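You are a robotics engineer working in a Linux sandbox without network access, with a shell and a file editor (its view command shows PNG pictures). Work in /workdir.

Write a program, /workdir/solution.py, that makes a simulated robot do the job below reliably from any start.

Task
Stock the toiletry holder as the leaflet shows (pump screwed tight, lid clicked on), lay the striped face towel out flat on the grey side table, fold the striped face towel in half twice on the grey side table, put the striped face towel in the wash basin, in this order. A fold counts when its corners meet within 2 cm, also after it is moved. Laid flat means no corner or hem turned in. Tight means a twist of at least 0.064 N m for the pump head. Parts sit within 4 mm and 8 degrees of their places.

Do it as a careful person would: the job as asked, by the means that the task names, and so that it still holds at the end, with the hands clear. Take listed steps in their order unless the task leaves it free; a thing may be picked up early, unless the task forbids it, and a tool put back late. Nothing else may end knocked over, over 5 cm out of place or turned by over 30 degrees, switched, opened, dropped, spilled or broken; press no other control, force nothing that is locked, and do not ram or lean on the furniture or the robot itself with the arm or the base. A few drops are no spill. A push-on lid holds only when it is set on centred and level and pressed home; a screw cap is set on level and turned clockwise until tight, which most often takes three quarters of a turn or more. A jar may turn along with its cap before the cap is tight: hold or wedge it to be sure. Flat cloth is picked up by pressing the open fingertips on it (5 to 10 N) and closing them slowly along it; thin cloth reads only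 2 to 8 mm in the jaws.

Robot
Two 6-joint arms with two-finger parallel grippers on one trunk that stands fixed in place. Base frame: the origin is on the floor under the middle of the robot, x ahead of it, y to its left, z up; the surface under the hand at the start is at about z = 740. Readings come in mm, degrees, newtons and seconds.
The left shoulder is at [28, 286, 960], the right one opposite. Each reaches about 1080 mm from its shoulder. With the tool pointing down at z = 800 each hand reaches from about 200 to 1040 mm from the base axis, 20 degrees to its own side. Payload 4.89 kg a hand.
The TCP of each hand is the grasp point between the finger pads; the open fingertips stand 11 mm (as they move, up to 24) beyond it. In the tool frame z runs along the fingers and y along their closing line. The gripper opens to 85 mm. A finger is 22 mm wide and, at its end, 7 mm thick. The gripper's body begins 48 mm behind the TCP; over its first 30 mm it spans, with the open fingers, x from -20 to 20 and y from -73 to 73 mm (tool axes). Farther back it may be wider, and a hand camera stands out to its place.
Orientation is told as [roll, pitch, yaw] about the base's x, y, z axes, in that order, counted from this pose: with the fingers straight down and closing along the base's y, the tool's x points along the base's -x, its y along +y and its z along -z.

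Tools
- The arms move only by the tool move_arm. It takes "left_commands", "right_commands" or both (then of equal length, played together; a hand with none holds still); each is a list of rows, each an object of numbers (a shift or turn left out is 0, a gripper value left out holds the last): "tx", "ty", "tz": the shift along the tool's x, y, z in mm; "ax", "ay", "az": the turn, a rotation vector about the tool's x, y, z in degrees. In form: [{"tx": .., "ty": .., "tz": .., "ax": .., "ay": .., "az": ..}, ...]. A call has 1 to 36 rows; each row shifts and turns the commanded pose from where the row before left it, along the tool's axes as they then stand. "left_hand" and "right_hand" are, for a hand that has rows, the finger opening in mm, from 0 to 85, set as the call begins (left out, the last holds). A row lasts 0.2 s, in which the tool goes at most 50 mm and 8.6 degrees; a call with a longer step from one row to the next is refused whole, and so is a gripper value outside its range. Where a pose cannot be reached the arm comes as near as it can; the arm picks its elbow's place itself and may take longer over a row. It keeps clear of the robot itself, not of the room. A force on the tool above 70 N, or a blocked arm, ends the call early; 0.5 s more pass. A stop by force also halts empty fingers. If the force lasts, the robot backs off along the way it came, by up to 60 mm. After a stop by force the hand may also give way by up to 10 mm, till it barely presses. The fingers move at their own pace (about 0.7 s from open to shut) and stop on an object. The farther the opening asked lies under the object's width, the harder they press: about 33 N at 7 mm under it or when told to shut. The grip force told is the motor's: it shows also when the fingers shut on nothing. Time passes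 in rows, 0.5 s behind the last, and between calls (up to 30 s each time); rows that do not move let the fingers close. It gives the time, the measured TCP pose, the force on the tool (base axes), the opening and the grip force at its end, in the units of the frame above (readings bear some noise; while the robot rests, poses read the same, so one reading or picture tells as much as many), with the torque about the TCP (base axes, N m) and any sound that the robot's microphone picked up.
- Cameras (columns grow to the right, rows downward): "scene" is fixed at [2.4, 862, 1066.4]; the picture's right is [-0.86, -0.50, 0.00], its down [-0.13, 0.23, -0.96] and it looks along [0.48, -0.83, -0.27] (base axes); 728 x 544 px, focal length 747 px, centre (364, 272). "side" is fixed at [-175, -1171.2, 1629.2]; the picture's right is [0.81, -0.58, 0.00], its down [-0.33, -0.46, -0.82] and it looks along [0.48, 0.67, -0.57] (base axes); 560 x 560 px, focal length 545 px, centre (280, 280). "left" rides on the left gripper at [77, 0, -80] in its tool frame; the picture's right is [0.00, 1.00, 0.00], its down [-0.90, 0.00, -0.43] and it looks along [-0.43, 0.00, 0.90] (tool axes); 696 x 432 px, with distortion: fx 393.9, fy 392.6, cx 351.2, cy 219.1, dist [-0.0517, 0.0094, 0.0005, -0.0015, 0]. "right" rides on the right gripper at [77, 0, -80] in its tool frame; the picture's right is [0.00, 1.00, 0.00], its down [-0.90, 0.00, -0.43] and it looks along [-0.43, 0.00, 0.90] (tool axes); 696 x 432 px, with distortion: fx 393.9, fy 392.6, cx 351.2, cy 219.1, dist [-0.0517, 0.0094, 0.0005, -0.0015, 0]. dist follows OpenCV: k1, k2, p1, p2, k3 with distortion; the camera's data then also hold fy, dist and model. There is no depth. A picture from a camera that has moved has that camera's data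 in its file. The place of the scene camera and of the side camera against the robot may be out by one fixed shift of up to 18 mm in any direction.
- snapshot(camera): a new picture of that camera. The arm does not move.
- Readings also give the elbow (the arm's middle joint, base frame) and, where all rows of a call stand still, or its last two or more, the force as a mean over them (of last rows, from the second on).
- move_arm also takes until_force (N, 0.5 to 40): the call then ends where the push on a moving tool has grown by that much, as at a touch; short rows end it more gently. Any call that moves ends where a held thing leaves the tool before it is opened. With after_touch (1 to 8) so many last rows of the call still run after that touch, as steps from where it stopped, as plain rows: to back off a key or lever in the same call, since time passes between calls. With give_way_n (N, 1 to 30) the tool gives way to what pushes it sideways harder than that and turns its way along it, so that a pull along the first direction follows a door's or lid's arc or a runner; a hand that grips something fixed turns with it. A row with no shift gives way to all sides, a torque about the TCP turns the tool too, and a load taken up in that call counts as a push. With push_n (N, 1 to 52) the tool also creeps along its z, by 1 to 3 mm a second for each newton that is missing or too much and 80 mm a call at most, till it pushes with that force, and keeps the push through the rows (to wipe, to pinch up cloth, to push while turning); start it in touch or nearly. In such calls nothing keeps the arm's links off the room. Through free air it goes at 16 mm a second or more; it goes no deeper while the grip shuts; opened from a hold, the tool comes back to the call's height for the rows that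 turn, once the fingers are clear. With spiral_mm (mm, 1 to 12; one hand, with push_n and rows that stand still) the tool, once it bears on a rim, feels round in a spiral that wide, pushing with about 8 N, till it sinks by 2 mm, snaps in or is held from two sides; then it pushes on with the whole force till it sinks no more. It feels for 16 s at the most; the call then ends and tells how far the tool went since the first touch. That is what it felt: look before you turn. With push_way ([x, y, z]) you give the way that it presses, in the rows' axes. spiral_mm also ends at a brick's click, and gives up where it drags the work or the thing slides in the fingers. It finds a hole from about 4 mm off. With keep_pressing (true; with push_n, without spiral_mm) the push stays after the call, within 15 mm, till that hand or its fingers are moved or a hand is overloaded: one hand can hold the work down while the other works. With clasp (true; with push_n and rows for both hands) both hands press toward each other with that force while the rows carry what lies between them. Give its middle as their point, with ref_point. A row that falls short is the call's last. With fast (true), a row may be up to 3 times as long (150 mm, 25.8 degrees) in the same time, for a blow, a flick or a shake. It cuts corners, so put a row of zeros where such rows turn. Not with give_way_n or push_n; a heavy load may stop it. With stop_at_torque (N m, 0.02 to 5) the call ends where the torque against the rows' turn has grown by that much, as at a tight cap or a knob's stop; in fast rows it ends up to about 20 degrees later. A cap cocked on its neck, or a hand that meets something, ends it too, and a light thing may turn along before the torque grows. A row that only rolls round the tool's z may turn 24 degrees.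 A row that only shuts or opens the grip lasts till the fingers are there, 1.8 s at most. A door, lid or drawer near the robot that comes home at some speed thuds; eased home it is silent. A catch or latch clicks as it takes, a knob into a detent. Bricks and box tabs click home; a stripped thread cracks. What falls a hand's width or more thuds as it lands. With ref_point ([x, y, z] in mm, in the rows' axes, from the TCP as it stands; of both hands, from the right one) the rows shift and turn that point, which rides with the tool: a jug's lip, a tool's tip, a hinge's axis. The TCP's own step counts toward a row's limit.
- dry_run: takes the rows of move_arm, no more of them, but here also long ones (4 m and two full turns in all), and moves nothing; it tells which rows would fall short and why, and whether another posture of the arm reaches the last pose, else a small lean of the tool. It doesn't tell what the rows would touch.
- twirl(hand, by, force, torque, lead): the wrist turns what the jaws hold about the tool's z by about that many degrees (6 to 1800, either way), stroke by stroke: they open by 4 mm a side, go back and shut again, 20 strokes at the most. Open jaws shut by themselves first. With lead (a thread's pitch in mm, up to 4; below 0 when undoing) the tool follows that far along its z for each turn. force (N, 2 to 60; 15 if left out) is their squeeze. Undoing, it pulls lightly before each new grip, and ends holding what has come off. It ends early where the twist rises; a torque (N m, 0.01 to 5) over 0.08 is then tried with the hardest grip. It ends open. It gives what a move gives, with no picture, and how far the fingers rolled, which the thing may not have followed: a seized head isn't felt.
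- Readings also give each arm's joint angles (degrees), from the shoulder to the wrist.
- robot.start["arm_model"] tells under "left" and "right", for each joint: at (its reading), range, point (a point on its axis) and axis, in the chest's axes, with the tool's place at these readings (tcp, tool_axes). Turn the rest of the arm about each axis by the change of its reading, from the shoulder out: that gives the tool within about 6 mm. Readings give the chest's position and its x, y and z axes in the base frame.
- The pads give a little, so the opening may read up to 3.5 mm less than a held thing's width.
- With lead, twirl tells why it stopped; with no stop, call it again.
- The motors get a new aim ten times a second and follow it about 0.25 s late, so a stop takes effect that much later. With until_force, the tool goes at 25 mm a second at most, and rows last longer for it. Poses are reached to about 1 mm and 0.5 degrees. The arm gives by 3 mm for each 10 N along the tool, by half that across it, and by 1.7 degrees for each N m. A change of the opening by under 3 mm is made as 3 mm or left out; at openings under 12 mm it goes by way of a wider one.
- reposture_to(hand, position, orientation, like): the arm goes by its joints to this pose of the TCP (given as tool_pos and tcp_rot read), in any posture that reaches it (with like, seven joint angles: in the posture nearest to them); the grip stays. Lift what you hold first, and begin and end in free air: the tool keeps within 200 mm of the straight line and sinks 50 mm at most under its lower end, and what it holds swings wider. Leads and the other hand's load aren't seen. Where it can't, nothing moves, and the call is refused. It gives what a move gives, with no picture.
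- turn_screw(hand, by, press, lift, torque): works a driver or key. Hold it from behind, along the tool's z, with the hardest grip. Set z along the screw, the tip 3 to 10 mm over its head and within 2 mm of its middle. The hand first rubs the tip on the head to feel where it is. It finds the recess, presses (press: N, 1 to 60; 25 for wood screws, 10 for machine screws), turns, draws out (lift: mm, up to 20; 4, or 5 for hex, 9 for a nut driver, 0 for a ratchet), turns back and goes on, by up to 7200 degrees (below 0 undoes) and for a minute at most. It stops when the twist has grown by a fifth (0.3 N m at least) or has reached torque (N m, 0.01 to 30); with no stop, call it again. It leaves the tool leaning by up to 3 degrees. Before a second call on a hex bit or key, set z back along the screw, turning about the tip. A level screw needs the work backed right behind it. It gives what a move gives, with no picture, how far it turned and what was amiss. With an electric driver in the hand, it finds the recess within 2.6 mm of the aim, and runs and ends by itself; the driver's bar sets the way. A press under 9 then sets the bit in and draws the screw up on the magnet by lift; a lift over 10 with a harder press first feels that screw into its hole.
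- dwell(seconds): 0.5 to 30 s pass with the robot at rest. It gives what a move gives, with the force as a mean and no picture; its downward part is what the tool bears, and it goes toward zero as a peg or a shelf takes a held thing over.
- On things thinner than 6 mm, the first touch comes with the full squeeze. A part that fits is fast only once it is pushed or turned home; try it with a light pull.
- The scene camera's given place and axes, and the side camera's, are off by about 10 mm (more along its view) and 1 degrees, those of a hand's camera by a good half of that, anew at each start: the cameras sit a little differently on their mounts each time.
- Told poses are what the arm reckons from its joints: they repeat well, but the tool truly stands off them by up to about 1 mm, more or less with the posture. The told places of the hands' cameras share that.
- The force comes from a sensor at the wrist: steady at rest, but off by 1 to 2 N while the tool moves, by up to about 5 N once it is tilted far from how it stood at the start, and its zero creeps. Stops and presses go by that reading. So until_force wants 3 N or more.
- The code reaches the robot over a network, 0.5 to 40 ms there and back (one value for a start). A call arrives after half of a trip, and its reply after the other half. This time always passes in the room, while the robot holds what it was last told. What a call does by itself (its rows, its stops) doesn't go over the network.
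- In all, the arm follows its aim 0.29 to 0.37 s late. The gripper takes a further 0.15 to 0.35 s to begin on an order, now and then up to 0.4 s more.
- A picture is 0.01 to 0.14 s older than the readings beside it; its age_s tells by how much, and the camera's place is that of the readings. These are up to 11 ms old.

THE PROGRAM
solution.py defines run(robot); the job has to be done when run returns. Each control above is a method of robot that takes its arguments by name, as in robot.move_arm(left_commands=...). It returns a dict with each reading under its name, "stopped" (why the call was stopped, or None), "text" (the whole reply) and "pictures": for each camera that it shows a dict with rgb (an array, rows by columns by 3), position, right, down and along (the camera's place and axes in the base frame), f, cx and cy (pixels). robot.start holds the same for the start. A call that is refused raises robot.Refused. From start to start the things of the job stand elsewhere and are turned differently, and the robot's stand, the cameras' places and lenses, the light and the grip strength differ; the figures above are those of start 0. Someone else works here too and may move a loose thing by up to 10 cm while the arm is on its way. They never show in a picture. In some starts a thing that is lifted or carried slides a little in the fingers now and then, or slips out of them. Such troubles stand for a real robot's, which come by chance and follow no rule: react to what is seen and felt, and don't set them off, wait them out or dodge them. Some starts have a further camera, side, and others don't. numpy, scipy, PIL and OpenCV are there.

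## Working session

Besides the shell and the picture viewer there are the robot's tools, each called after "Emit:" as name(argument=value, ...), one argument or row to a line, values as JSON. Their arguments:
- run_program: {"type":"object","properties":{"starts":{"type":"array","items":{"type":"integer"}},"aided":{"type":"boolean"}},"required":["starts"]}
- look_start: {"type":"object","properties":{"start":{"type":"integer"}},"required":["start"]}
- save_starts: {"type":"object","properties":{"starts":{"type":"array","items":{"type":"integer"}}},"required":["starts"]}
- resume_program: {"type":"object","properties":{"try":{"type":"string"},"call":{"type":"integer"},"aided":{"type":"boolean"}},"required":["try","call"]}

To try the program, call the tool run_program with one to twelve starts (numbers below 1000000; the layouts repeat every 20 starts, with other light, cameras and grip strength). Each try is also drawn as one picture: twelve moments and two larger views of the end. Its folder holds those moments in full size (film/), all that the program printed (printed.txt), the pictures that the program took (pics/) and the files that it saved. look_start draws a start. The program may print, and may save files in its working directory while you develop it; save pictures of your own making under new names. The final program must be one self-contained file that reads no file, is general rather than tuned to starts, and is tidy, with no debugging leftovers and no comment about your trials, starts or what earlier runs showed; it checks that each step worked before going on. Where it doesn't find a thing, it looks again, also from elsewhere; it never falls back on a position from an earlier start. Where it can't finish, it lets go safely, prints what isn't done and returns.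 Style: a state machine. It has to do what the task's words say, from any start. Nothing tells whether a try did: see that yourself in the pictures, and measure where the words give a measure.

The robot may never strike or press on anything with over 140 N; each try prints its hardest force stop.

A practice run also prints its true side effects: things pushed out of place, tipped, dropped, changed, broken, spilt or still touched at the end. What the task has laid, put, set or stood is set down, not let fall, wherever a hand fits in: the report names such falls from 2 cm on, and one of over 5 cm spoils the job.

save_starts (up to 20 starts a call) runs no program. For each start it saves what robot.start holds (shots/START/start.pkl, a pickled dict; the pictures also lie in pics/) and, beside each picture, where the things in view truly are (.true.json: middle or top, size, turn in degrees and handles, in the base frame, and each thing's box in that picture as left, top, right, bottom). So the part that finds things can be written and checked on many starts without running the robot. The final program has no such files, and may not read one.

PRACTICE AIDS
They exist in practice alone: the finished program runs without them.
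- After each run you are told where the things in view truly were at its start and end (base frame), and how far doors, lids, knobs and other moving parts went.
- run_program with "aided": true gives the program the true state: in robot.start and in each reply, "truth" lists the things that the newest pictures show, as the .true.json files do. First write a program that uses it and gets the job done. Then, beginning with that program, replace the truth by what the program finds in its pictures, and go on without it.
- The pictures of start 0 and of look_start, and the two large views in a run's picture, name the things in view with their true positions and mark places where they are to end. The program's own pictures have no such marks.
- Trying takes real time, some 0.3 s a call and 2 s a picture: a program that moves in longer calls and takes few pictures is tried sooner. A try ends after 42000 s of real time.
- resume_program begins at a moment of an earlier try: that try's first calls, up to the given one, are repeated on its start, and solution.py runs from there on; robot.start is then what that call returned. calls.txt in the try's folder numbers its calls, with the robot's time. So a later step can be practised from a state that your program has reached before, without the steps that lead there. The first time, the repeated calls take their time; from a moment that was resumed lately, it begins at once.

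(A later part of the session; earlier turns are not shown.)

```bash
cd /workdir; cat build.sh; cat dev_tail.py; cat x.py; cat xv.py
```

```text
#!/bin/bash
# build.sh [extra files] -> solution.py ; lib.py is always the plain concatenation of prog/
cd /workdir; cat prog/*.py > lib.py; cat prog/*.py "$@" > solution.py

import json as _json, time as _time, pickle as _pickle, os as _os, traceback as _tb
np.set_printoptions(suppress=True,precision=2,linewidth=200)
class Rec:
    def __init__(s, robot):
        s._r = robot; s.start = robot.start; s.Refused = robot.Refused; s.n = 0
        s.f = open('log.jsonl', 'w'); s._w('start', {}, robot.start, 0)
    def _w(s, name, k, r, dt):
        d = {a: b for a, b in r.items() if a not in ('pictures',)}
        d['cams'] = {c: {a: np.asarray(b).tolist() for a, b in p.items() if a != 'rgb'} for c, p in r.get('pictures', {}).items()}
        s.f.write(_json.dumps(dict(n=s.n, name=name, args=k, dt=dt, reply=d), default=lambda o: np.asarray(o).tolist()) + '\n'); s.f.flush()
    def __getattr__(s, name):
        def f(**k):
            t = _time.time(); s.n += 1
            r = getattr(s._r, name)(**k); s._w(name, k, r, _time.time() - t); return r
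        return f
_log=open('notes.txt','w')
def note(*w):
    print(*w,file=_log,flush=True)
def _plain(o):
    if isinstance(o,Grasp): return ('Grasp',tuple(o))
    return o
def save_state(job,state,robot):
    d={k:_plain(v) for k,v in vars(job).items() if k not in('hands','scene','arm','towel')}
    _pickle.dump(dict(state=state,job=d,scene=vars(job.scene),readings={k:v for k,v in job.hands.readings.items() if k!='pictures'},mounts=job.hands.mounts,start={k:v for k,v in job._start.items() if k!='pictures'}),open(f'state_{robot.n:03d}_{state}.pkl','wb'))
def load_state(cls,robot,path):
    d=_pickle.load(open(path,'rb'));now=robot.start;robot.start=d['start'];job=cls(robot)
    for k,v in d['job'].items(): setattr(job,k,Grasp(*v[1]) if isinstance(v,tuple) and v and isinstance(v[0],str) and v[0]=='Grasp' else v)
    vars(job.scene).update(d['scene']);job.hands.readings.update(d['readings']);job.hands.mounts=d['mounts'];job._start=d['start']
    return job,d['state']

_KEYS={(535, 169): 0, (660, 285): 1, (493, 363): 2, (611, 295): 3, (718, 284): 4, (497, 396): 5, (516, 468): 6, (681, 388): 7, (501, 251): 8, (586, 368): 9, (588, 474): 10, (525, 387): 11, (627, 376): 12, (495, 263): 13, (481, 350): 14, (569, 350): 15, (592, 470): 16, (578, 392): 17, (674, 280): 18, (646, 462): 19}
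def layout(robot):
    p=robot.start['left_tool_pos'];return min(_KEYS.items(),key=lambda k:abs(k[0][0]-p[0])+abs(k[0][1]-p[1]))[1]
def corners_now(job):
    t=[t for t in job.hands.readings.get('truth') or [] if t['name']=='striped face towel']
    return (np.array(t[0]['own_corners']),t[0].get('lies_open')) if t else (None,None)
def report(job,label):
    c,o=corners_now(job)
    if c is None: return 0
    s=max(norm(a[:2]-b[:2]) for a in c for b in c);s3=max(norm(a-b) for a in c for b in c)
    if s<70:
        m=c.mean(0);tip=carry(job.hands.pose('right'),(0,0,24.5))
        note('  >>',f'{label:10s}','w',job.hands.width('right'),'mid',m.round().astype(int),'-tip',(m-tip).round().astype(int),'|',' '.join(str((p-m).round().astype(int)) for p in c),'spread',round(s),round(s3))
    else: note('  >>',label,' '.join(f'({p[0]:.0f},{p[1]:.0f},{p[2]-740:.0f})' for p in c),'spread',round(s),o)
    return s
STATES='map_table survey take bring seat put_aside screw press map_towel make_room spread lay trail fetch fold_long fold_short return_basin stow finish recover'.split()
def _wrap(name):
    f=getattr(Job,name)
    def g(job):
        robot=job.hands.robot
        if not hasattr(job,'_start'): job._start={k:v for k,v in robot.start.items() if k!='pictures'}
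        save_state(job,name,robot);note('==',name,job.part,robot.n,job.hands.readings['time'])
        try: nxt=f(job)
        except Setback as e: note('!!',e);raise
        except Exception: note('!!',_tb.format_exc());raise
        if name in('lay','trail','fetch','fold_long','fold_short','stow','finish'): report(job,name)
        if SKIP and nxt in('take','screw','press'): nxt='map_towel'
        return nxt
    setattr(Job,name,g)
for _n in STATES: _wrap(_n)
_run=run
SKIP=False
def run(robot):
    k=layout(robot)
    P.update(stroke=1 if k in(0,6,13,18,11,15) else 2,spoil=k in(0,10))
    _run(Rec(robot))
```

```bash
cd /workdir; cat prog/00_head.py prog/10_shapes.py prog/20_vision.py
```

```text
"""Stocks the toiletry holder, lays the face towel flat, folds it twice and puts it in the basin.

Lengths are in mm, angles in degrees and forces in N. A pose is a 4 x 4 matrix in the base frame.
"""
import collections
import contextlib
import functools
import itertools
import math

import cv2
import numpy as np
from scipy.ndimage import gaussian_filter1d, minimum_filter1d
from scipy.optimize import least_squares
from scipy.spatial.transform import Rotation


# ---------------------------------------------------------------------------------------------
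# Geometry
# ---------------------------------------------------------------------------------------------

X, Y, Z = np.eye(3)


def vec(*values):
    return np.array(values, float)


def norm(v):
    return np.linalg.norm(v, axis=-1)


def unit(v):
    return v / np.maximum(norm(v), 1e-9)[..., None]


def frame(axes=np.eye(3), origin=(0, 0, 0)):
    pose = np.eye(4)
    pose[:3, :3], pose[:3, 3] = axes, origin
    return pose


def shift(offset):
    return frame(origin=offset)


def turn(rotation_vector, about=np.zeros(3)):
    axes = cv2.Rodrigues(np.radians(np.asarray(rotation_vector, float)))[0]
    return frame(axes, about - axes @ about)


def inverse(pose):
    return frame(pose[:3, :3].T, -pose[:3, :3].T @ pose[:3, 3])


def place_of(pose):
    return pose[:3, 3]


def carry(pose, points):
    return np.asarray(points, float) @ pose[:3, :3].T + pose[:3, 3]


def turn_between(first, second):
    """The rotation vector, in the first pose's axes, that leads to the second pose's axes."""
    return np.degrees(Rotation.from_matrix(first[:3, :3].T @ second[:3, :3]).as_rotvec())


def angle_between(u, v):
    return math.degrees(math.acos(np.clip(unit(u) @ unit(v), -1, 1)))


def heading(direction):
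    return math.degrees(math.atan2(direction[1], direction[0]))


def wrapped(angle):
    return (angle + 180) % 360 - 180


def tool_pose(position, yaw=0.0, pitch=0.0):
    """With no yaw and pitch, the fingers point down and close along the base's y."""
    return shift(position) @ turn(yaw * Z) @ turn((180 + pitch) * Y)


# ---------------------------------------------------------------------------------------------
# Shapes: every thing is a union of upright prisms with rounded corners
# ---------------------------------------------------------------------------------------------

def block(length, width, low, high, x=0.0, y=0.0, corner=0.0, wall=0.0, soft=0.0):
    """A prism: hollow if it has a wall, its upper and lower edges rounded by `soft`."""
    return [x, y, (low + high) / 2, length / 2, width / 2, (high - low) / 2, corner, wall, soft]


def drum(diameter, low, high, **more):
    return block(diameter, diameter, low, high, corner=diameter / 2, **more)


def prism_distance(prisms, points):
    """Signed distance of points, given from the prisms' middles."""
    corner, wall, soft = prisms[..., 6], prisms[..., 7], prisms[..., 8]
    over = np.abs(points) - prisms[..., 3:6]

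    def outside(a, b, radius):
        a, b = a + radius, b + radius
        return np.hypot(np.maximum(a, 0), np.maximum(b, 0)) + np.minimum(np.maximum(a, b), 0) - radius

    flat = outside(over[..., 0], over[..., 1], corner)
    flat = np.where(wall > 0, np.abs(flat + wall / 2) - wall / 2, flat)
    return outside(flat, over[..., 2], soft)


def ring(hx, hy, corner, step):
    """Points and outward normals along a rounded rectangle."""
    points, normals = [], []
    for quarter, (half, reach) in enumerate([(hy, hx), (hx, hy)] * 2):
        axes = turn(90 * quarter * Z)[:3, :3]
        straight, count = half - corner, round(2 * (half - corner) / step)
        for k in range(count):
            points.append(axes @ vec(reach, straight * ((2 * k + 1) / count - 1), 0))
            normals.append(axes @ X)
        count = round(math.pi / 2 * corner / step)
        for k in range(count):
            angle = math.pi / 2 * (k + 0.5) / count
            normal = vec(math.cos(angle), math.sin(angle), 0)
            points.append(axes @ (vec(reach - corner, straight, 0) + corner * normal))
            normals.append(axes @ normal)
    return np.reshape(points, (-1, 3)), np.reshape(normals, (-1, 3))


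class Shape:
    def __init__(self, *prisms, step=2.5):
        self.prisms = np.array(prisms, float)
        self.step = step
        self.low = (self.prisms[:, :3] - self.prisms[:, 3:6]).min(0)
        self.high = (self.prisms[:, :3] + self.prisms[:, 3:6]).max(0)
        self.middle = (self.low + self.high) / 2

    def distance(self, points):
        return prism_distance(self.prisms, points[..., None, :] - self.prisms[:, :3]).min(-1)

    def wires(self):
        """Points along all edges: place, direction and the radius of the edge's rounding."""
        rows = []
        for x, y, z, hx, hy, hz, corner, wall, soft in self.prisms:
            for inset in [soft] + [wall] * (1 if wall else 0):
                points, normals = ring(hx - inset, hy - inset, max(corner - inset, 0), self.step)
                for height in (z - hz + soft, z + hz - soft):
                    rows += [(*(p + (x, y, height)), *np.cross(Z, n), soft) for p, n in zip(points, normals)]
            for cx, cy in {(sx * (hx - corner), sy * (hy - corner)) for sx in (-1, 1) for sy in (-1, 1)}:
                for height in np.arange(z - hz + soft + self.step / 2, z + hz - soft, self.step):
                    rows.append((x + cx, y + cy, height, *Z, corner))
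        return np.array(rows)

    def outline(self, eye):
        """Points and directions of the edges and silhouettes that an eye may see."""
        points, along, radius = self.wires[:, :3], self.wires[:, 3:6], self.wires[:, 6:]
        sight = eye - points
        sight -= along * np.sum(sight * along, 1, keepdims=True)
        sine = np.minimum(radius / norm(sight)[:, None], 1)
        sight = unit(sight)
        points = points + radius * sine * sight
        aside = radius * np.sqrt(1 - sine ** 2) * np.cross(along, sight)
        rounded = radius[:, 0] > 0
        points, along = np.vstack([points + aside, (points - aside)[rounded]]), np.vstack([along, along[rounded]])
        outside = self.distance(points) > -0.02
        return points[outside], along[outside]

    def shell(self, gap, count):
        """Points spread at random, `gap` outside the surface."""
        points = np.random.default_rng(0).uniform(self.low - gap - 1, self.high + gap + 1, (60000, 3))
        return points[np.abs(self.distance(points) - gap) < 0.5][:count]


class Bodies:
    """Shapes at their poses, for tests of sight and of clearance."""

    def __init__(self, placed):
        self.prisms = np.vstack([shape.prisms for shape, _ in placed])
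        self.axes = np.array([pose[:3, :3] for shape, pose in placed for _ in shape.prisms])
        self.middles = np.vstack([carry(pose, shape.prisms[:, :3]) for shape, pose in placed])

    def local(self, points):
        return (points - self.middles[:, None]) @ self.axes

    def gaps(self, points):
        """How near the points come to each prism; 25 for all that are farther."""
        local = self.local(points)
        prism, point = np.nonzero(np.all(np.abs(local) < self.prisms[:, None, 3:6] + 25, -1))
        gaps = np.full(len(self.prisms), 25.0)
        np.minimum.at(gaps, prism, prism_distance(self.prisms[prism], local[prism, point]))
        return gaps

    def hide(self, points, eye):
        """Which of the points the bodies hide from the eye."""
        start = self.local(points)
        way = self.local(eye[None]) - start + 1e-9
        half = self.prisms[:, None, 3:6] - 0.3
        first, second = (-half - start) / way, (half - start) / way
        enter = np.maximum(np.minimum(first, second).max(-1), 0)
        leave = np.minimum(np.maximum(first, second).min(-1), 1)
        prism, point = np.nonzero(enter < leave)
        steps = np.linspace(enter[prism, point], leave[prism, point], 20)[..., None]
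        depth = prism_distance(self.prisms[prism], start[prism, point] + steps * way[prism, point])
        hidden = np.zeros(len(points), bool)
        hidden[point[depth.min(0) < -0.35]] = True
        return hidden


def finger_reach(opening):
    """How far the fingertips stand beyond the TCP: they swing forward as they close."""
    return math.sqrt(57.15 ** 2 - (opening / 2 - 5.3) ** 2) - 32.4


def hand_shape(opening, camera=True):
    tip, half = finger_reach(opening), opening / 2
    prisms = [block(40, 2 * min(half + 61, 73), -78, tip - 74), drum(80, -300, -78)]
    for side in (-1, 1):
        prisms += [block(22, 8, tip - 38, tip, y=side * (half + 4)),
                   block(27, 22, tip - 50, tip - 38, y=side * (half + 12)),
                   block(36, 44, tip - 74, tip - 50, y=side * (half + 14))]
    if camera:
        prisms += [block(50, 46, -112, -68, x=81), block(50, 24, -140, -100, x=55)]
    return Shape(*prisms)


# ---------------------------------------------------------------------------------------------
# Pictures, and fitting shapes to their edges
# ---------------------------------------------------------------------------------------------

OUT_OF_SIGHT = -1.0  # in place of the share of a thing's edges that were found


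class View:
    """A hand camera's picture. `mount` is the camera's true pose, in its told axes, from the TCP."""

    def __init__(self, picture, tool, opening, mount=None):
        self.rgb = np.ascontiguousarray(picture['rgb'], np.uint8)
        self.focal = vec(picture['f'], picture.get('fy', picture['f']))
        self.centre = vec(picture['cx'], picture['cy'])
        self.lens = np.array(picture.get('dist', np.zeros(5)), float)
        self.told = frame(np.transpose([picture[k] for k in ('right', 'down', 'along')]), place_of(tool))
        self.mount = shift(carry(inverse(self.told), picture['position'])) if mount is None else mount
        self.tool, self.opening = tool, opening
        self.size = vec(*self.rgb.shape[1::-1])

    @property
    def pose(self):
        return self.told @ self.mount

    @property
    def eye(self):
        return place_of(self.pose)

    def project(self, points):
        local = carry(inverse(self.pose), points)
        x, y = (np.clip(local[..., k] / np.maximum(local[..., 2], 1), -1.5, 1.5) for k in (0, 1))
        k1, k2, p1, p2, k3 = self.lens
        r2 = x * x + y * y
        gain = 1 + r2 * (k1 + r2 * (k2 + r2 * k3))
        return self.centre + self.focal * np.stack([x * gain + 2 * p1 * x * y + p2 * (r2 + 2 * x * x),
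                                                    y * gain + 2 * p2 * x * y + p1 * (r2 + 2 * y * y)], -1)

    def rays(self, pixels):
        """Directions of sight in the camera's axes."""
        matrix = np.array([[self.focal[0], 0, self.centre[0]], [0, self.focal[1], self.centre[1]], Z])
        flat = cv2.undistortPoints(np.asarray(pixels, float).reshape(-1, 1, 2), matrix, self.lens)[:, 0]
        return np.column_stack([flat, np.ones(len(flat))])

    def on_level(self, pixels, height):
        rays = self.rays(pixels) @ self.pose[:3, :3].T
        return self.eye + rays * (height - self.eye[2]) / np.minimum(rays[:, 2:], -1e-3)

    def clear(self):
        """The pixels that the camera's own fingers and the picture's border leave free."""
        mask = np.zeros(self.rgb.shape[:2], np.uint8)
        mask[3:-3, 3:-3] = 1
        signs = np.array(list(itertools.product((-1, 1), repeat=3)))
        for prism in hand_shape(self.opening, camera=False).prisms[2:]:
            corners = self.project(carry(self.tool, prism[:3] + signs * (prism[3:6] + 1.0)))
            cv2.fillConvexPoly(mask, cv2.convexHull(corners.round().astype(np.int32)), 0)
        return mask

    def blank(self, points):
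        """Takes a thing's convex outline out of the free pixels."""
        ahead = points[carry(inverse(self.pose), points)[:, 2] > 20]
        if len(ahead) > 2:
            cv2.fillConvexPoly(self.clear, cv2.convexHull(self.project(ahead).round().astype(np.int32)), 0)

    def slopes(self):
        image = cv2.GaussianBlur(self.rgb.astype(np.float32), (0, 0), 0.6)
        return [cv2.Scharr(image, cv2.CV_32F, *order, scale=1 / 32) for order in ((1, 0), (0, 1))]

    @staticmethod
    def read(image, pixels):
        """The image's values at any array of pixels; zero outside."""
        flat = pixels.reshape(-1, 2).astype(np.float32)
        grid = np.vstack([flat, np.zeros((256 - len(flat) % 256, 2), np.float32)]).reshape(-1, 256, 2)
        values = cv2.remap(image, grid, None, cv2.INTER_LINEAR)
        return values.reshape(-1, *image.shape[2:])[:len(flat)].reshape(pixels.shape[:-1] + image.shape[2:])

    def edges_near(self, pixels, normals, span):
        """Offsets and strengths (0 to 1) of the edges that cross each pixel's normal."""
        offsets = np.arange(-span - 1, span + 1.5)
        line = pixels[:, None] + offsets[:, None] * normals[:, None]
        gx, gy = (self.read(slope, line) for slope in self.slopes)
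        nx, ny = normals[:, 0, None, None], normals[:, 1, None, None]
        across, along = norm(gx * nx + gy * ny), norm(gy * nx - gx * ny)
        before, peak, after = across[:, :-2], across[:, 1:-1], across[:, 2:]
        contrast = np.maximum(peak - 1.5 * along[:, 1:-1], 0) * (peak > before) * (peak >= after)
        between = 0.5 * (after - before) / np.maximum(2 * peak - before - after, 1e-3)
        return offsets[1:-1] + np.clip(between, -0.5, 0.5), contrast ** 2 / (contrast ** 2 + 8.0 ** 2)


def calibrate(views):
    """Finds the camera's true mount: the rays to a feature seen in two pictures have to meet."""
    sift = cv2.SIFT_create(1500, contrastThreshold=0.02)
    features = []
    for view in views:
        grey = cv2.cvtColor(view.rgb, cv2.COLOR_RGB2GRAY)
        points, marks = sift.detectAndCompute(grey, cv2.erode(view.clear, np.ones((15, 15))))
        features.append((view.rays(np.array([p.pt for p in points]) - 0.25), marks))
    matches = [(i, j, *features[i][0][best.queryIdx], *features[j][0][best.trainIdx])
               for i, j in itertools.combinations(range(len(views)), 2)
               for best, second in cv2.BFMatcher().knnMatch(features[i][1], features[j][1], k=2)
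               if best.distance < 0.7 * second.distance]
    matches = np.array(matches)
    told = np.array([view.told for view in views])

    def mount(values):
        return shift(values[3:]) @ turn(values[:3])

    def misses(values):
        first, second = ((told @ mount(values))[matches[:, k].astype(int)] for k in (0, 1))
        a = np.einsum('nij,nj->ni', first[:, :3, :3], matches[:, 2:5])
        b = np.einsum('nij,nj->ni', second[:, :3, :3], matches[:, 5:8])
        base = second[:, :3, 3] - first[:, :3, 3]
        spread = np.hypot(norm(np.cross(a, base)), norm(np.cross(b, base))) + 1e-9
        return views[0].focal[0] * np.sum(np.cross(a, b) * base, 1) / spread

    values = vec(0, 0, 0, *place_of(views[0].mount))
    for scale in (8, 3, 1, 0.5):
        values = least_squares(misses, values, loss='cauchy', f_scale=scale).x
    return mount(values)


def share_of(result):
    return result[1]


def edge_samples(shape, pose, view, bodies, span):
    """For the shape's visible edges: how they move in the picture with its pose, and the edges found."""
    points, along = shape.outline(carry(inverse(pose), view.eye))
    points, along = carry(pose, points), along @ pose[:3, :3].T
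    seen = View.read(view.clear, view.project(points)) > 0
    seen[seen] = ~bodies.hide(points[seen], view.eye)
    points, along = points[seen], along[seen]
    pixels = view.project(points)
    tangents = unit(view.project(points + along) - pixels)
    normals = np.column_stack([-tangents[:, 1], tangents[:, 0]])
    moves = np.column_stack([np.sum((view.project(points + axis) - pixels) * normals, 1) for axis in (X, Y, Z)])
    turns = np.radians(np.cross(points - carry(pose, shape.middle), moves))
    return (np.hstack([turns, moves]), *view.edges_near(pixels, normals, span))


def fit(shape, pose, views, others=(), spans=(8, 4, 2), give=(20, 20, 20, 30, 30, 30), axes=np.eye(3)):
    """Moves a shape onto the pictures' edges; returns its pose and the share of its edges found.

    `give` is how far it is expected to turn about and shift along `axes`.
    """
    both = np.kron(np.eye(2), axes)
    stiffness = both @ np.diag(4.0 / np.square(give)) @ both.T
    moved, share = np.zeros(6), 0.0
    for span in spans:
        bodies = Bodies([(shape, pose), *others])
        samples = [edge_samples(shape, pose, view, bodies, span) for view in views]
        effect, offsets, strengths = (np.vstack(rows) for rows in zip(*samples))
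        if len(effect) < 15:
            return pose, OUT_OF_SIGHT
        step = np.zeros(6)
        for blur in np.geomspace(span / 2, max(span / 5, 0.6), 10):
            votes = strengths * np.exp(-0.5 * ((offsets - (effect @ step)[:, None]) / blur) ** 2)
            total = votes.sum(1) + 0.2
            weight = votes.sum(1) / total / blur ** 2
            pull = (votes * offsets).sum(1) / total / blur ** 2
            step = np.linalg.solve(effect.T @ (weight[:, None] * effect) + stiffness,
                                   effect.T @ pull - stiffness @ moved)
        share = votes.max(1).mean()
        moved += step
        pose = shift(step[3:]) @ turn(step[:3], carry(pose, shape.middle)) @ pose
    return pose, share
```

```bash
cd /workdir; cat prog/25_parts.py prog/30_table.py prog/35_cloth.py
```

```text
# ---------------------------------------------------------------------------------------------
# The things of the job, and finding them
# ---------------------------------------------------------------------------------------------

TABLE_TOP = 740.0
BOARD_TOP = 746.0

SHAPES = {
    'holder': Shape(block(220, 96, 0, 8), block(47.2, 47.2, 8, 35, x=-80, wall=2.7),
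                    block(59, 87, 8, 14, x=-5, wall=2.5), drum(55, 8, 29.7, x=74, wall=2.5), step=3.5),
    'bottle': Shape(block(39.5, 39.5, 0, 69.5, corner=3.4, soft=3.4), drum(20.8, 69.5, 82.6, wall=2.5), step=2),
    'pump': Shape(drum(5.4, -33, 14), drum(29, 0, 18, wall=2.5), drum(28, 14, 18), drum(8.5, 18, 26.5),
                  drum(18, 26.5, 35.5), block(7.5, 21.7, 28, 34.5, y=-10.85), step=1.5),
    'dish': Shape(block(52, 80, 0, 18, wall=3), block(46, 74, 0, 12)),
    'soap': Shape(block(42, 68, 0, 22, corner=6.5, soft=6.5), step=2),
    'beaker': Shape(drum(47.3, 0, 70.2, wall=3), drum(41.2, 0, 3)),
    'lid': Shape(drum(54.7, 0, 10.8), drum(14, 10.8, 30.2, soft=2.4), drum(4.5, 29, 30.3), step=2),
    'stand': Shape(drum(42, 0, 4), drum(17.8, 4, 49.5, wall=3.2), step=2),
    'leaflet': Shape(block(80, 470, -20, 290, x=36)),
    'board': Shape(block(320, 240, -6, 0), step=8),
    'basin': Shape(block(320, 210, 0, 50, corner=30, wall=3), step=6),
}

NOZZLE = Shape(block(7.5, 12, 28, 34.5, y=-15.7), step=1.5)

# Ranges of hue (0 to 180), saturation and brightness, in the order in which the things are sought.
COLOURS = {
    'holder': [((55, 25, 70), (92, 165, 255))],
    'beaker': [((96, 90, 30), (120, 255, 255))],
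    'soap': [((140, 14, 150), (180, 150, 255)), ((0, 30, 120), (6, 150, 255))],
    'lid': [((5, 140, 130), (26, 255, 255))],
    'dish': [((0, 0, 180), (180, 45, 255))],
    'bottle': [((13, 35, 125), (40, 110, 255)), ((13, 20, 170), (40, 35, 255)), ((0, 0, 215), (180, 30, 255))],
    'pump': [((0, 0, 180), (180, 45, 255)), ((0, 10, 150), (25, 65, 255))],
}

# The least share of a thing's edges that has to be found in a survey.
LEAST_SHARE = {'holder': 0.3, 'bottle': 0.38, 'pump': 0.24, 'dish': 0.35, 'soap': 0.42, 'beaker': 0.35, 'lid': 0.38}

# The tilts at which a thing can come to rest.
RESTING_TILTS = {'holder': (0,), 'beaker': (0, 0, 12, 90), 'soap': (0,), 'lid': (0, 12), 'dish': (0,),
                 'bottle': (0, 0, 15, 35, 90), 'pump': (0, 90, 107)}


def colour_mask(view, ranges):
    hsv = cv2.cvtColor(cv2.GaussianBlur(view.rgb, (0, 0), 0.8), cv2.COLOR_RGB2HSV)
    mask = np.max([cv2.inRange(hsv, low, high) for low, high in ranges], 0)
    return cv2.morphologyEx(mask, cv2.MORPH_CLOSE, np.ones((7, 7))) > 0


class Finder:
    """Finds things near a place from several views: first by their colour, then by their edges."""

    CELL = 3.0

    def __init__(self, views, centre, reach):
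        self.views = views
        self.corner = vec(centre[0] - reach, centre[1] - reach, TABLE_TOP - 6)
        counts = (int(2 * reach / self.CELL),) * 2 + (48,)
        self.points = (self.corner + self.CELL * np.moveaxis(np.indices(counts), 0, -1)).astype(np.float32)
        self.pixels = []
        for view in views:
            column, row = np.moveaxis(np.clip(view.project(self.points).round(), 0, view.size - 1), -1, 0)
            self.pixels.append((row * view.size[0] + column).astype(np.int32))
        self.seen = sum(view.clear.ravel()[pixels] for view, pixels in zip(views, self.pixels))

    def votes(self, name, others):
        """For each cell, how well the views agree that it has the thing's colour."""
        hits = sum((colour_mask(view, COLOURS[name]) * view.clear).ravel()[pixels]
                   for view, pixels in zip(self.views, self.pixels))
        votes = (hits / np.maximum(self.seen, 2).astype(np.float32)) ** 2
        likely = np.nonzero(votes > 0.1)
        for shape, pose in others:
            local = carry(inverse(pose), self.points[likely])
            inside = np.all((local > shape.low - (2, 2, 12)) & (local < shape.high + (2, 2, 12)), 1)
            votes[tuple(index[inside] for index in likely)] = 0
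        return votes

    def blobs(self, shape, votes):
        """Places where a patch of about the shape's size has its colour."""
        size = np.mean(shape.high[:2] - shape.low[:2]) / self.CELL
        flat = cv2.GaussianBlur(votes[:, :, 4:7 + int(0.6 * shape.high[2] / self.CELL)].mean(2), (0, 0), size / 4)
        lead = flat - cv2.GaussianBlur(flat, (0, 0), size * 0.7)
        peaks = np.argwhere((lead == cv2.dilate(lead, np.ones((int(size / 2) * 2 + 1,) * 2))) & (lead > 0.02))
        return [self.points[i, j, 0] for i, j in sorted(peaks, key=lambda peak: -lead[tuple(peak)])[:7]]

    def guesses(self, name, votes, blob):
        """Poses near a blob that put the thing's surface on its colour and its surroundings off it."""
        shape, random = SHAPES[name], np.random.default_rng(1)
        skin, halo = shape.shell(-0.5, 110) - shape.middle, shape.shell(9, 70) - shape.middle

        def merit(turns, middles):
            points = np.vstack([skin, halo]) @ turns.transpose(0, 2, 1) + middles[:, None]
            cells = np.clip(((points - self.corner) / self.CELL + 0.5).astype(int), 0, np.array(votes.shape) - 1)
            found = votes[cells[..., 0], cells[..., 1], cells[..., 2]]
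            foot = points[:, :len(skin), 2].min(1)
            return (found[:, :len(skin)].mean(1) - 0.7 * found[:, len(skin):].mean(1)
                    - 0.03 * np.maximum(TABLE_TOP - foot, 0) - 0.01 * np.maximum(foot - BOARD_TOP - 3, 0))

        angles = random.uniform(0, 360, (1200 * len(RESTING_TILTS[name]), 3))
        angles[:, 1] = random.choice(RESTING_TILTS[name], len(angles))
        turns = Rotation.from_euler('ZYZ', angles, degrees=True).as_matrix()
        middles = blob + random.normal(0, norm(shape.high - shape.low) / 9, (len(angles), 3))
        middles[:, 2] = BOARD_TOP - (turns[:, 2] @ skin.T).min(1)
        merits = merit(turns, middles)
        best = np.argsort(-merits)[:40]
        turns, middles, merits = turns[best], middles[best], merits[best]
        sway = vec(1, 1, 1) if max(RESTING_TILTS[name]) > 20 else vec(0.2, 0.2, 1)
        for size in np.geomspace(6, 1, 70):
            nudges = Rotation.from_rotvec(random.normal(0, 1.5 * size, (len(best), 3)) * sway, degrees=True)
            new_turns, new_middles = nudges.as_matrix() @ turns, middles + random.normal(0, size / 2, middles.shape)
            new_merits = merit(new_turns, new_middles)
            gain = new_merits > merits
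            turns[gain], middles[gain], merits[gain] = new_turns[gain], new_middles[gain], new_merits[gain]
        guesses = []
        for k in np.argsort(-merits):
            pose = frame(turns[k], middles[k]) @ shift(-shape.middle)
            if len(guesses) < 6 and all(shape.distance(carry(inverse(other) @ pose, skin + shape.middle)).max() > 5
                                        for _, other in guesses):
                guesses.append((merits[k], pose))
        return guesses

    def find(self, name, others):
        """The thing's pose and the share of its edges that were found."""
        shape, votes = SHAPES[name], self.votes(name, others)
        best, best_share = None, 0.0
        guesses = [self.guesses(name, votes, blob) for blob in self.blobs(shape, votes)]
        for merit, guess in sorted(itertools.chain(*guesses), key=lambda guess: -guess[0]):
            if best_share > 0.52 or merit < 0.15:
                break
            for half in (0, 180) if name == 'holder' else (0,):
                pose, share = fit(shape, guess @ turn(half * Z), self.views, others, spans=(12, 6, 3, 2))
                in_sight = sum(View.read(view.clear, view.project(carry(pose, shape.middle))) for view in self.views)
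                if share > best_share and in_sight > 1:
                    best, best_share = pose, share
        if best is None:
            return None, 0.0
        if name == 'pump':
            best = turn_nozzle(best, self.views, others)
        return fit(shape, best, self.views, others, spans=(4, 2))


def turn_nozzle(pump, views, others):
    """The pump's pose, rolled about its axis to where the pictures show its nozzle."""
    def support(pose):
        bodies, total = Bodies([(SHAPES['pump'], pose), *others]), 0.0
        for view in views:
            _, offsets, strengths = edge_samples(NOZZLE, pose, view, bodies, 3)
            total += np.sum((strengths * np.exp(-0.5 * (offsets / 1.5) ** 2)).max(1) - 0.35)
        return total

    return max((pump @ turn(roll * Z) for roll in range(0, 360, 8)), key=support)


# ---------------------------------------------------------------------------------------------
# The table seen from above
# ---------------------------------------------------------------------------------------------

TABLE_SIZE = vec(690, 990)
LEAFLET_WIDTH = 420.0

GREY = [((0, 0, 25), (180, 80, 255))]
DULL = [((0, 0, 0), (180, 100, 200))]
PINK = [((150, 35, 70), (180, 170, 255)), ((0, 35, 70), (8, 170, 255))]
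GREEN = [((55, 120, 20), (92, 255, 170))]
YELLOW = [((13, 125, 60), (30, 255, 255))]

MAP_CELL = 2.5
MAP_POINTS = np.stack(np.meshgrid(np.arange(100, 1150, MAP_CELL), np.arange(-750, 750, MAP_CELL), [0.0],
                                  indexing='ij'), -1)[:, :, 0].astype(np.float32)


def map_of(views, height, feature, points=MAP_POINTS):
    """The mean of a feature of the pictures over a level plane; NaN where no picture shows it."""
    total, count = 0.0, 0.0
    for view in views:
        pixels = view.project(points + height * Z).astype(np.float32)
        seen = cv2.remap(view.clear, pixels, None, cv2.INTER_NEAREST)
        total += seen * cv2.remap(feature(view).astype(np.float32), pixels, None, cv2.INTER_LINEAR)
        count += seen
    return np.where(count > 0, total / np.maximum(count, 1), np.nan).astype(np.float32)


def brightness(view):
    return 4 * np.log(view.rgb.max(2) + 10.0)


def coloured(ranges):
    return lambda view: colour_mask(view, ranges)


def within(pose, half_sizes):
    """The cells of the map that lie in a rectangle."""
    return np.all(np.abs(carry(inverse(pose), MAP_POINTS)[..., :2]) < half_sizes, -1)


def match_outline(plan, points, normals, yaws, allowed, height):
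    """The pose at which the map is most often higher inside an outline than outside, and how often."""
    rows, columns = np.nonzero(allowed)
    margin = 260
    padded = np.pad(plan, margin, constant_values=np.nan)

    def window(offset):
        i, j = np.round(offset[:2] / MAP_CELL).astype(int) + margin
        return padded[rows.min() + i:rows.max() + i + 1, columns.min() + j:columns.max() + j + 1]

    best = (None, 0.0)
    for yaw in yaws:
        inner, outer = (carry(turn(yaw * Z), points + side * normals) for side in (-3.5, 3.5))
        score = sum(np.nan_to_num(np.clip(window(a) - window(b), -1, 1)) for a, b in zip(inner, outer))
        score = cv2.GaussianBlur(score, (3, 3), 0)[rows - rows.min(), columns - columns.min()] / len(points)
        k = score.argmax()
        if score[k] > best[1]:
            best = (shift(MAP_POINTS[rows[k], columns[k]] + height * Z) @ turn(yaw * Z), score[k])
    return best


def find_table(views):
    plan = map_of(views, TABLE_TOP, coloured(GREY))
    return match_outline(plan, *ring(*TABLE_SIZE / 2, 0, 12), [0], within(shift((630, 0, 0)), (250, 300)), TABLE_TOP)


def board_guesses(views, table):
    """Likely poses of the dark board, the best first."""
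    plan = -map_of(views, BOARD_TOP, brightness)
    plan[~(map_of(views, BOARD_TOP, coloured(DULL)) > 0.7) | ~within(table, TABLE_SIZE / 2 + 10)] = np.nan
    allowed = within(table @ shift((-70, 300, 0)), (135, 130))
    for _ in range(5):
        pose, _ = match_outline(plan, *ring(160, 120, 0, 20), range(-30, 31, 2), allowed, BOARD_TOP)
        if pose is None:
            return
        yield fit(SHAPES['board'], pose, views, spans=(5, 3), give=(0.02, 0.02, 1, 3, 3, 0.1))[0]
        allowed &= ~within(pose, (12, 12))


def find_board(views, table, others):
    """The poses of the board and of the pump's stand, which is part of it."""
    for board in board_guesses(views, table):
        stand, share = fit(SHAPES['stand'], board @ shift((-20, 6, 0)), views, others,
                           give=(0.05, 0.05, 0.1, 10, 10, 0.5))
        if share > 0.35:
            return board, stand
    return None


def find_basin(views, table):
    plan = map_of(views, TABLE_TOP + 50, coloured(PINK))
    pose, _ = match_outline(plan, *ring(160, 105, 30, 20), range(-39, 40, 3),
                            within(table @ shift((-50, -320, 0)), (250, 200)), TABLE_TOP)
    if pose is None:
        return None, 0.0
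    return max((fit(SHAPES['basin'], pose @ shift((x, y, 0)), views, spans=(10, 5, 3, 2),
                    give=(0.02, 0.02, 10, 30, 30, 0.2)) for x in (-12, 0, 12) for y in (-24, -12, 0, 12)),
               key=share_of)


def find_leaflet(views, table):
    """The leaflet's pose, at the middle of its foot. It stands on the table and leans back."""
    plan = map_of(views, TABLE_TOP, brightness)
    half = LEAFLET_WIDTH / 2
    points = [(0, y, 0) for y in np.arange(-half + 5, half, 10)] + [(x, y, 0) for x in (8, 16, 24) for y in (-half, half)]
    normals = [-X if x == 0 else np.sign(y) * Y for x, y, _ in points]
    foot, _ = match_outline(plan, np.array(points), np.array(normals), range(-20, 21),
                            within(table @ shift((120, 0, 0)), (200, 140)), TABLE_TOP)
    return foot @ turn(18 * Y)


def find_heap(views, table, ranges):
    """The middle and the radius of the largest heap of cloth of a colour on the table."""
    mask = (map_of(views, TABLE_TOP + 15, coloured(ranges)) > 0.6) & within(table, TABLE_SIZE / 2 - 10)
    count, labels, stats, _ = cv2.connectedComponentsWithStats(cv2.erode(mask.astype(np.uint8), np.ones((5, 5))))
    if count < 2 or stats[1:, cv2.CC_STAT_AREA].max() < 600:
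        return None
    points = MAP_POINTS[labels == 1 + stats[1:, cv2.CC_STAT_AREA].argmax()]
    (x, y), radius = cv2.minEnclosingCircle(np.ascontiguousarray(points[:, :2]))
    return vec(x, y, TABLE_TOP), radius


def surroundings(table, board, heaps):
    """Rough shapes of what stands around the parts: both tables, the board, heaps of cloth."""
    placed = [(Shape(block(*TABLE_SIZE, -60, 0), block(1400, 600, -60, 44, y=TABLE_SIZE[1] / 2 + 325)), table),
              (SHAPES['board'], board)]
    for middle, radius, height in heaps:
        placed.append((Shape(drum(1.5 * radius, 0, 35, soft=15), drum(radius, 0, height, soft=30)), shift(middle)))
    return placed



# ---------------------------------------------------------------------------------------------
# The towel's outline
# ---------------------------------------------------------------------------------------------

TOWEL_LENGTH, TOWEL_WIDTH = 418.0, 278.0
CLOTH_TOP, FOLDED_TOP, PACKET_TOP = TABLE_TOP + 3, TABLE_TOP + 10, TABLE_TOP + 16
FOLDED_SIZE, PACKET_SIZE = (141, 421), (147, 196)  # the yellow outline, folded once and twice
STRIPE_NOTCH = 7.0  # how far the outline dips in at the end of a white stripe

# A point of the outline, the direction into the cloth, and whether it is a corner that lies flat and free.
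Tip = collections.namedtuple('Tip', 'place inward plain')


def yellowness(view):
    red, green, blue = np.moveaxis(cv2.GaussianBlur(view.rgb.astype(np.float32), (0, 0), 0.7), 2, 0)
    return np.clip(((green - blue) / (red + 20) - 0.24) * 8 + 0.5, 0, 1) * (red > green)


def disc(diameter):
    return cv2.getStructuringElement(cv2.MORPH_ELLIPSE, (diameter, diameter))


def across(direction):
    return np.cross(Z, direction)


class Loop:
    """A closed line: points a millimetre apart, anticlockwise."""

    def __init__(self, points):
        closed = np.vstack([points, points[:1]])
        run = np.cumsum(norm(closed - np.vstack([points[:1], points])))
        even = np.column_stack([np.interp(np.arange(0, run[-1] + 0.5), run, axis) for axis in closed.T])
        self.points = gaussian_filter1d(even, 1.5, axis=0, mode='wrap')

    def stretch(self, index, first, last):
        return self.points[np.arange(index + first, index + last) % len(self.points)]

    def nearest(self, point):
        return int(norm((self.points - point)[:, :2]).argmin())

    def wedge(self, index, reach):
        """The direction inward at a point, and the angle that the line makes there."""
        before, after = (unit(self.stretch(index, *ends).mean(0) - self.points[index])
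                         for ends in ((-reach, -8), (8, reach)))
        inward = unit(across(after - before))
        return inward, angle_between(before, inward) + angle_between(after, inward)

    def corner(self, index):
        """Where the straight stretches before and after a point meet."""
        sides = [self.stretch(index, *ends)[:, :2] for ends in ((-40, -7), (7, 40))]
        normals = np.array([np.linalg.svd(side - side.mean(0))[2][1] for side in sides])
        levels = [normal @ side.mean(0) for normal, side in zip(normals, sides)]
        pull = 1e-3 * np.eye(2)
        place = np.linalg.solve(normals.T @ normals + pull, normals.T @ levels + pull @ self.points[index, :2])
        return vec(*place, self.points[index, 2])


class Outline(Loop):
    """The towel's outline on a level plane. It is `whole` if the pictures show all of it."""

    def __init__(self, views, area, height):
        origin, size = vec(*area[0], 0), np.subtract(*area[::-1]).astype(int)
        cells = np.moveaxis(np.indices((*size, 1)), 0, -1)[:, :, 0]
        share = map_of(views, height, yellowness, (origin + cells).astype(np.float32))
        mask = cv2.morphologyEx((share > 0.65).astype(np.uint8), cv2.MORPH_OPEN, disc(3))
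        mask = cv2.morphologyEx(np.pad(mask, 40), cv2.MORPH_CLOSE, disc(35 if height == CLOTH_TOP else 61))[40:-40, 40:-40]
        contours, _ = cv2.findContours(mask, cv2.RETR_EXTERNAL, cv2.CHAIN_APPROX_NONE)
        contour = max(contours, key=cv2.contourArea, default=np.zeros((1, 1, 2), np.int32))

        def placed(line):
            return origin + np.column_stack([line[:, 0, 1], line[:, 0, 0], np.full(len(line), height)])

        super().__init__(placed(contour))
        self.hull = Loop(placed(contour[np.sort(cv2.convexHull(contour, returnPoints=False)[:, 0])]))
        unseen = cv2.dilate(np.isnan(share).astype(np.uint8), disc(7))
        self.area = cv2.contourArea(contour)
        self.whole = self.area > 8000 and not unseen[contour[:, 0, 1], contour[:, 0, 0]].any()
        self.middle, self.views = (self.points.min(0) + self.points.max(0)) / 2, views
        depth = cv2.distanceTransform(mask, cv2.DIST_L2, 3)
        self.core = origin + (*np.unravel_index(depth.argmax(), depth.shape), height)

    def tip(self, point):
        index = self.nearest(point)
        (inward, angle), corner = self.wedge(index, 30), self.corner(index)
        rays = np.array([turn(way * Z)[:3, :3] @ inward for way in range(-39, 40, 3)])
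        fan = corner + 7 * inward + np.arange(32)[:, None, None] * rays
        yellow, shades = (map_of(self.views, 0, feature, fan) for feature in (yellowness, brightness))
        plain = abs(angle - 98) < 18 and norm(corner - self.points[index]) < 6 and yellow.min() > 0.8 and np.ptp(shades) < 0.7
        return Tip(corner if plain else self.points[index], inward, bool(plain))

    def tips(self):
        """The places where the outline stands out sharply."""
        angles = np.array([self.hull.wedge(index, 22)[1] for index in range(len(self.hull.points))])
        sharpest = (angles == minimum_filter1d(angles, 41, mode='wrap')) & (angles < 145)
        return [self.tip(point) for point in self.hull.points[sharpest]]

    def corners(self):
        """The corners of a four-sided outline: near left, near right, far right, far left."""
        slant = (cv2.minAreaRect(self.points[:, :2].astype(np.float32))[2] + 45) % 90 - 45
        return np.array([self.corner(int((self.points @ turn((slant + way) * Z)[:3, 0]).argmax()))
                         for way in (135, -135, -45, 45)])

    def size(self):
        return sorted(cv2.minAreaRect(self.points[:, :2].astype(np.float32))[1])

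    def measures(self, size, slack):
        """Whether the outline is a rectangle of about that size."""
        return self.whole and np.abs(np.subtract(self.size(), size)).max() < slack and self.area > 0.83 * np.prod(self.size())

    def unevenness(self):
        """How far the outline strays from that of the towel lying flat, at the most."""
        ideal = ring(TOWEL_WIDTH / 2, TOWEL_LENGTH / 2, 0, 1)[0]
        corners = self.corners()
        pose = shift(corners.mean(0)) @ turn(heading(corners[2:].sum(0) - corners[:2].sum(0)) * Z)
        beyond = (np.abs(carry(inverse(pose), self.points)[:, :2]) - (TOWEL_WIDTH / 2, TOWEL_LENGTH / 2)).max(1)
        missed = norm(carry(pose, ideal)[::2, None] - self.hull.points).min(1)
        return max(beyond.max(), -beyond.min() - STRIPE_NOTCH, missed.max())
```

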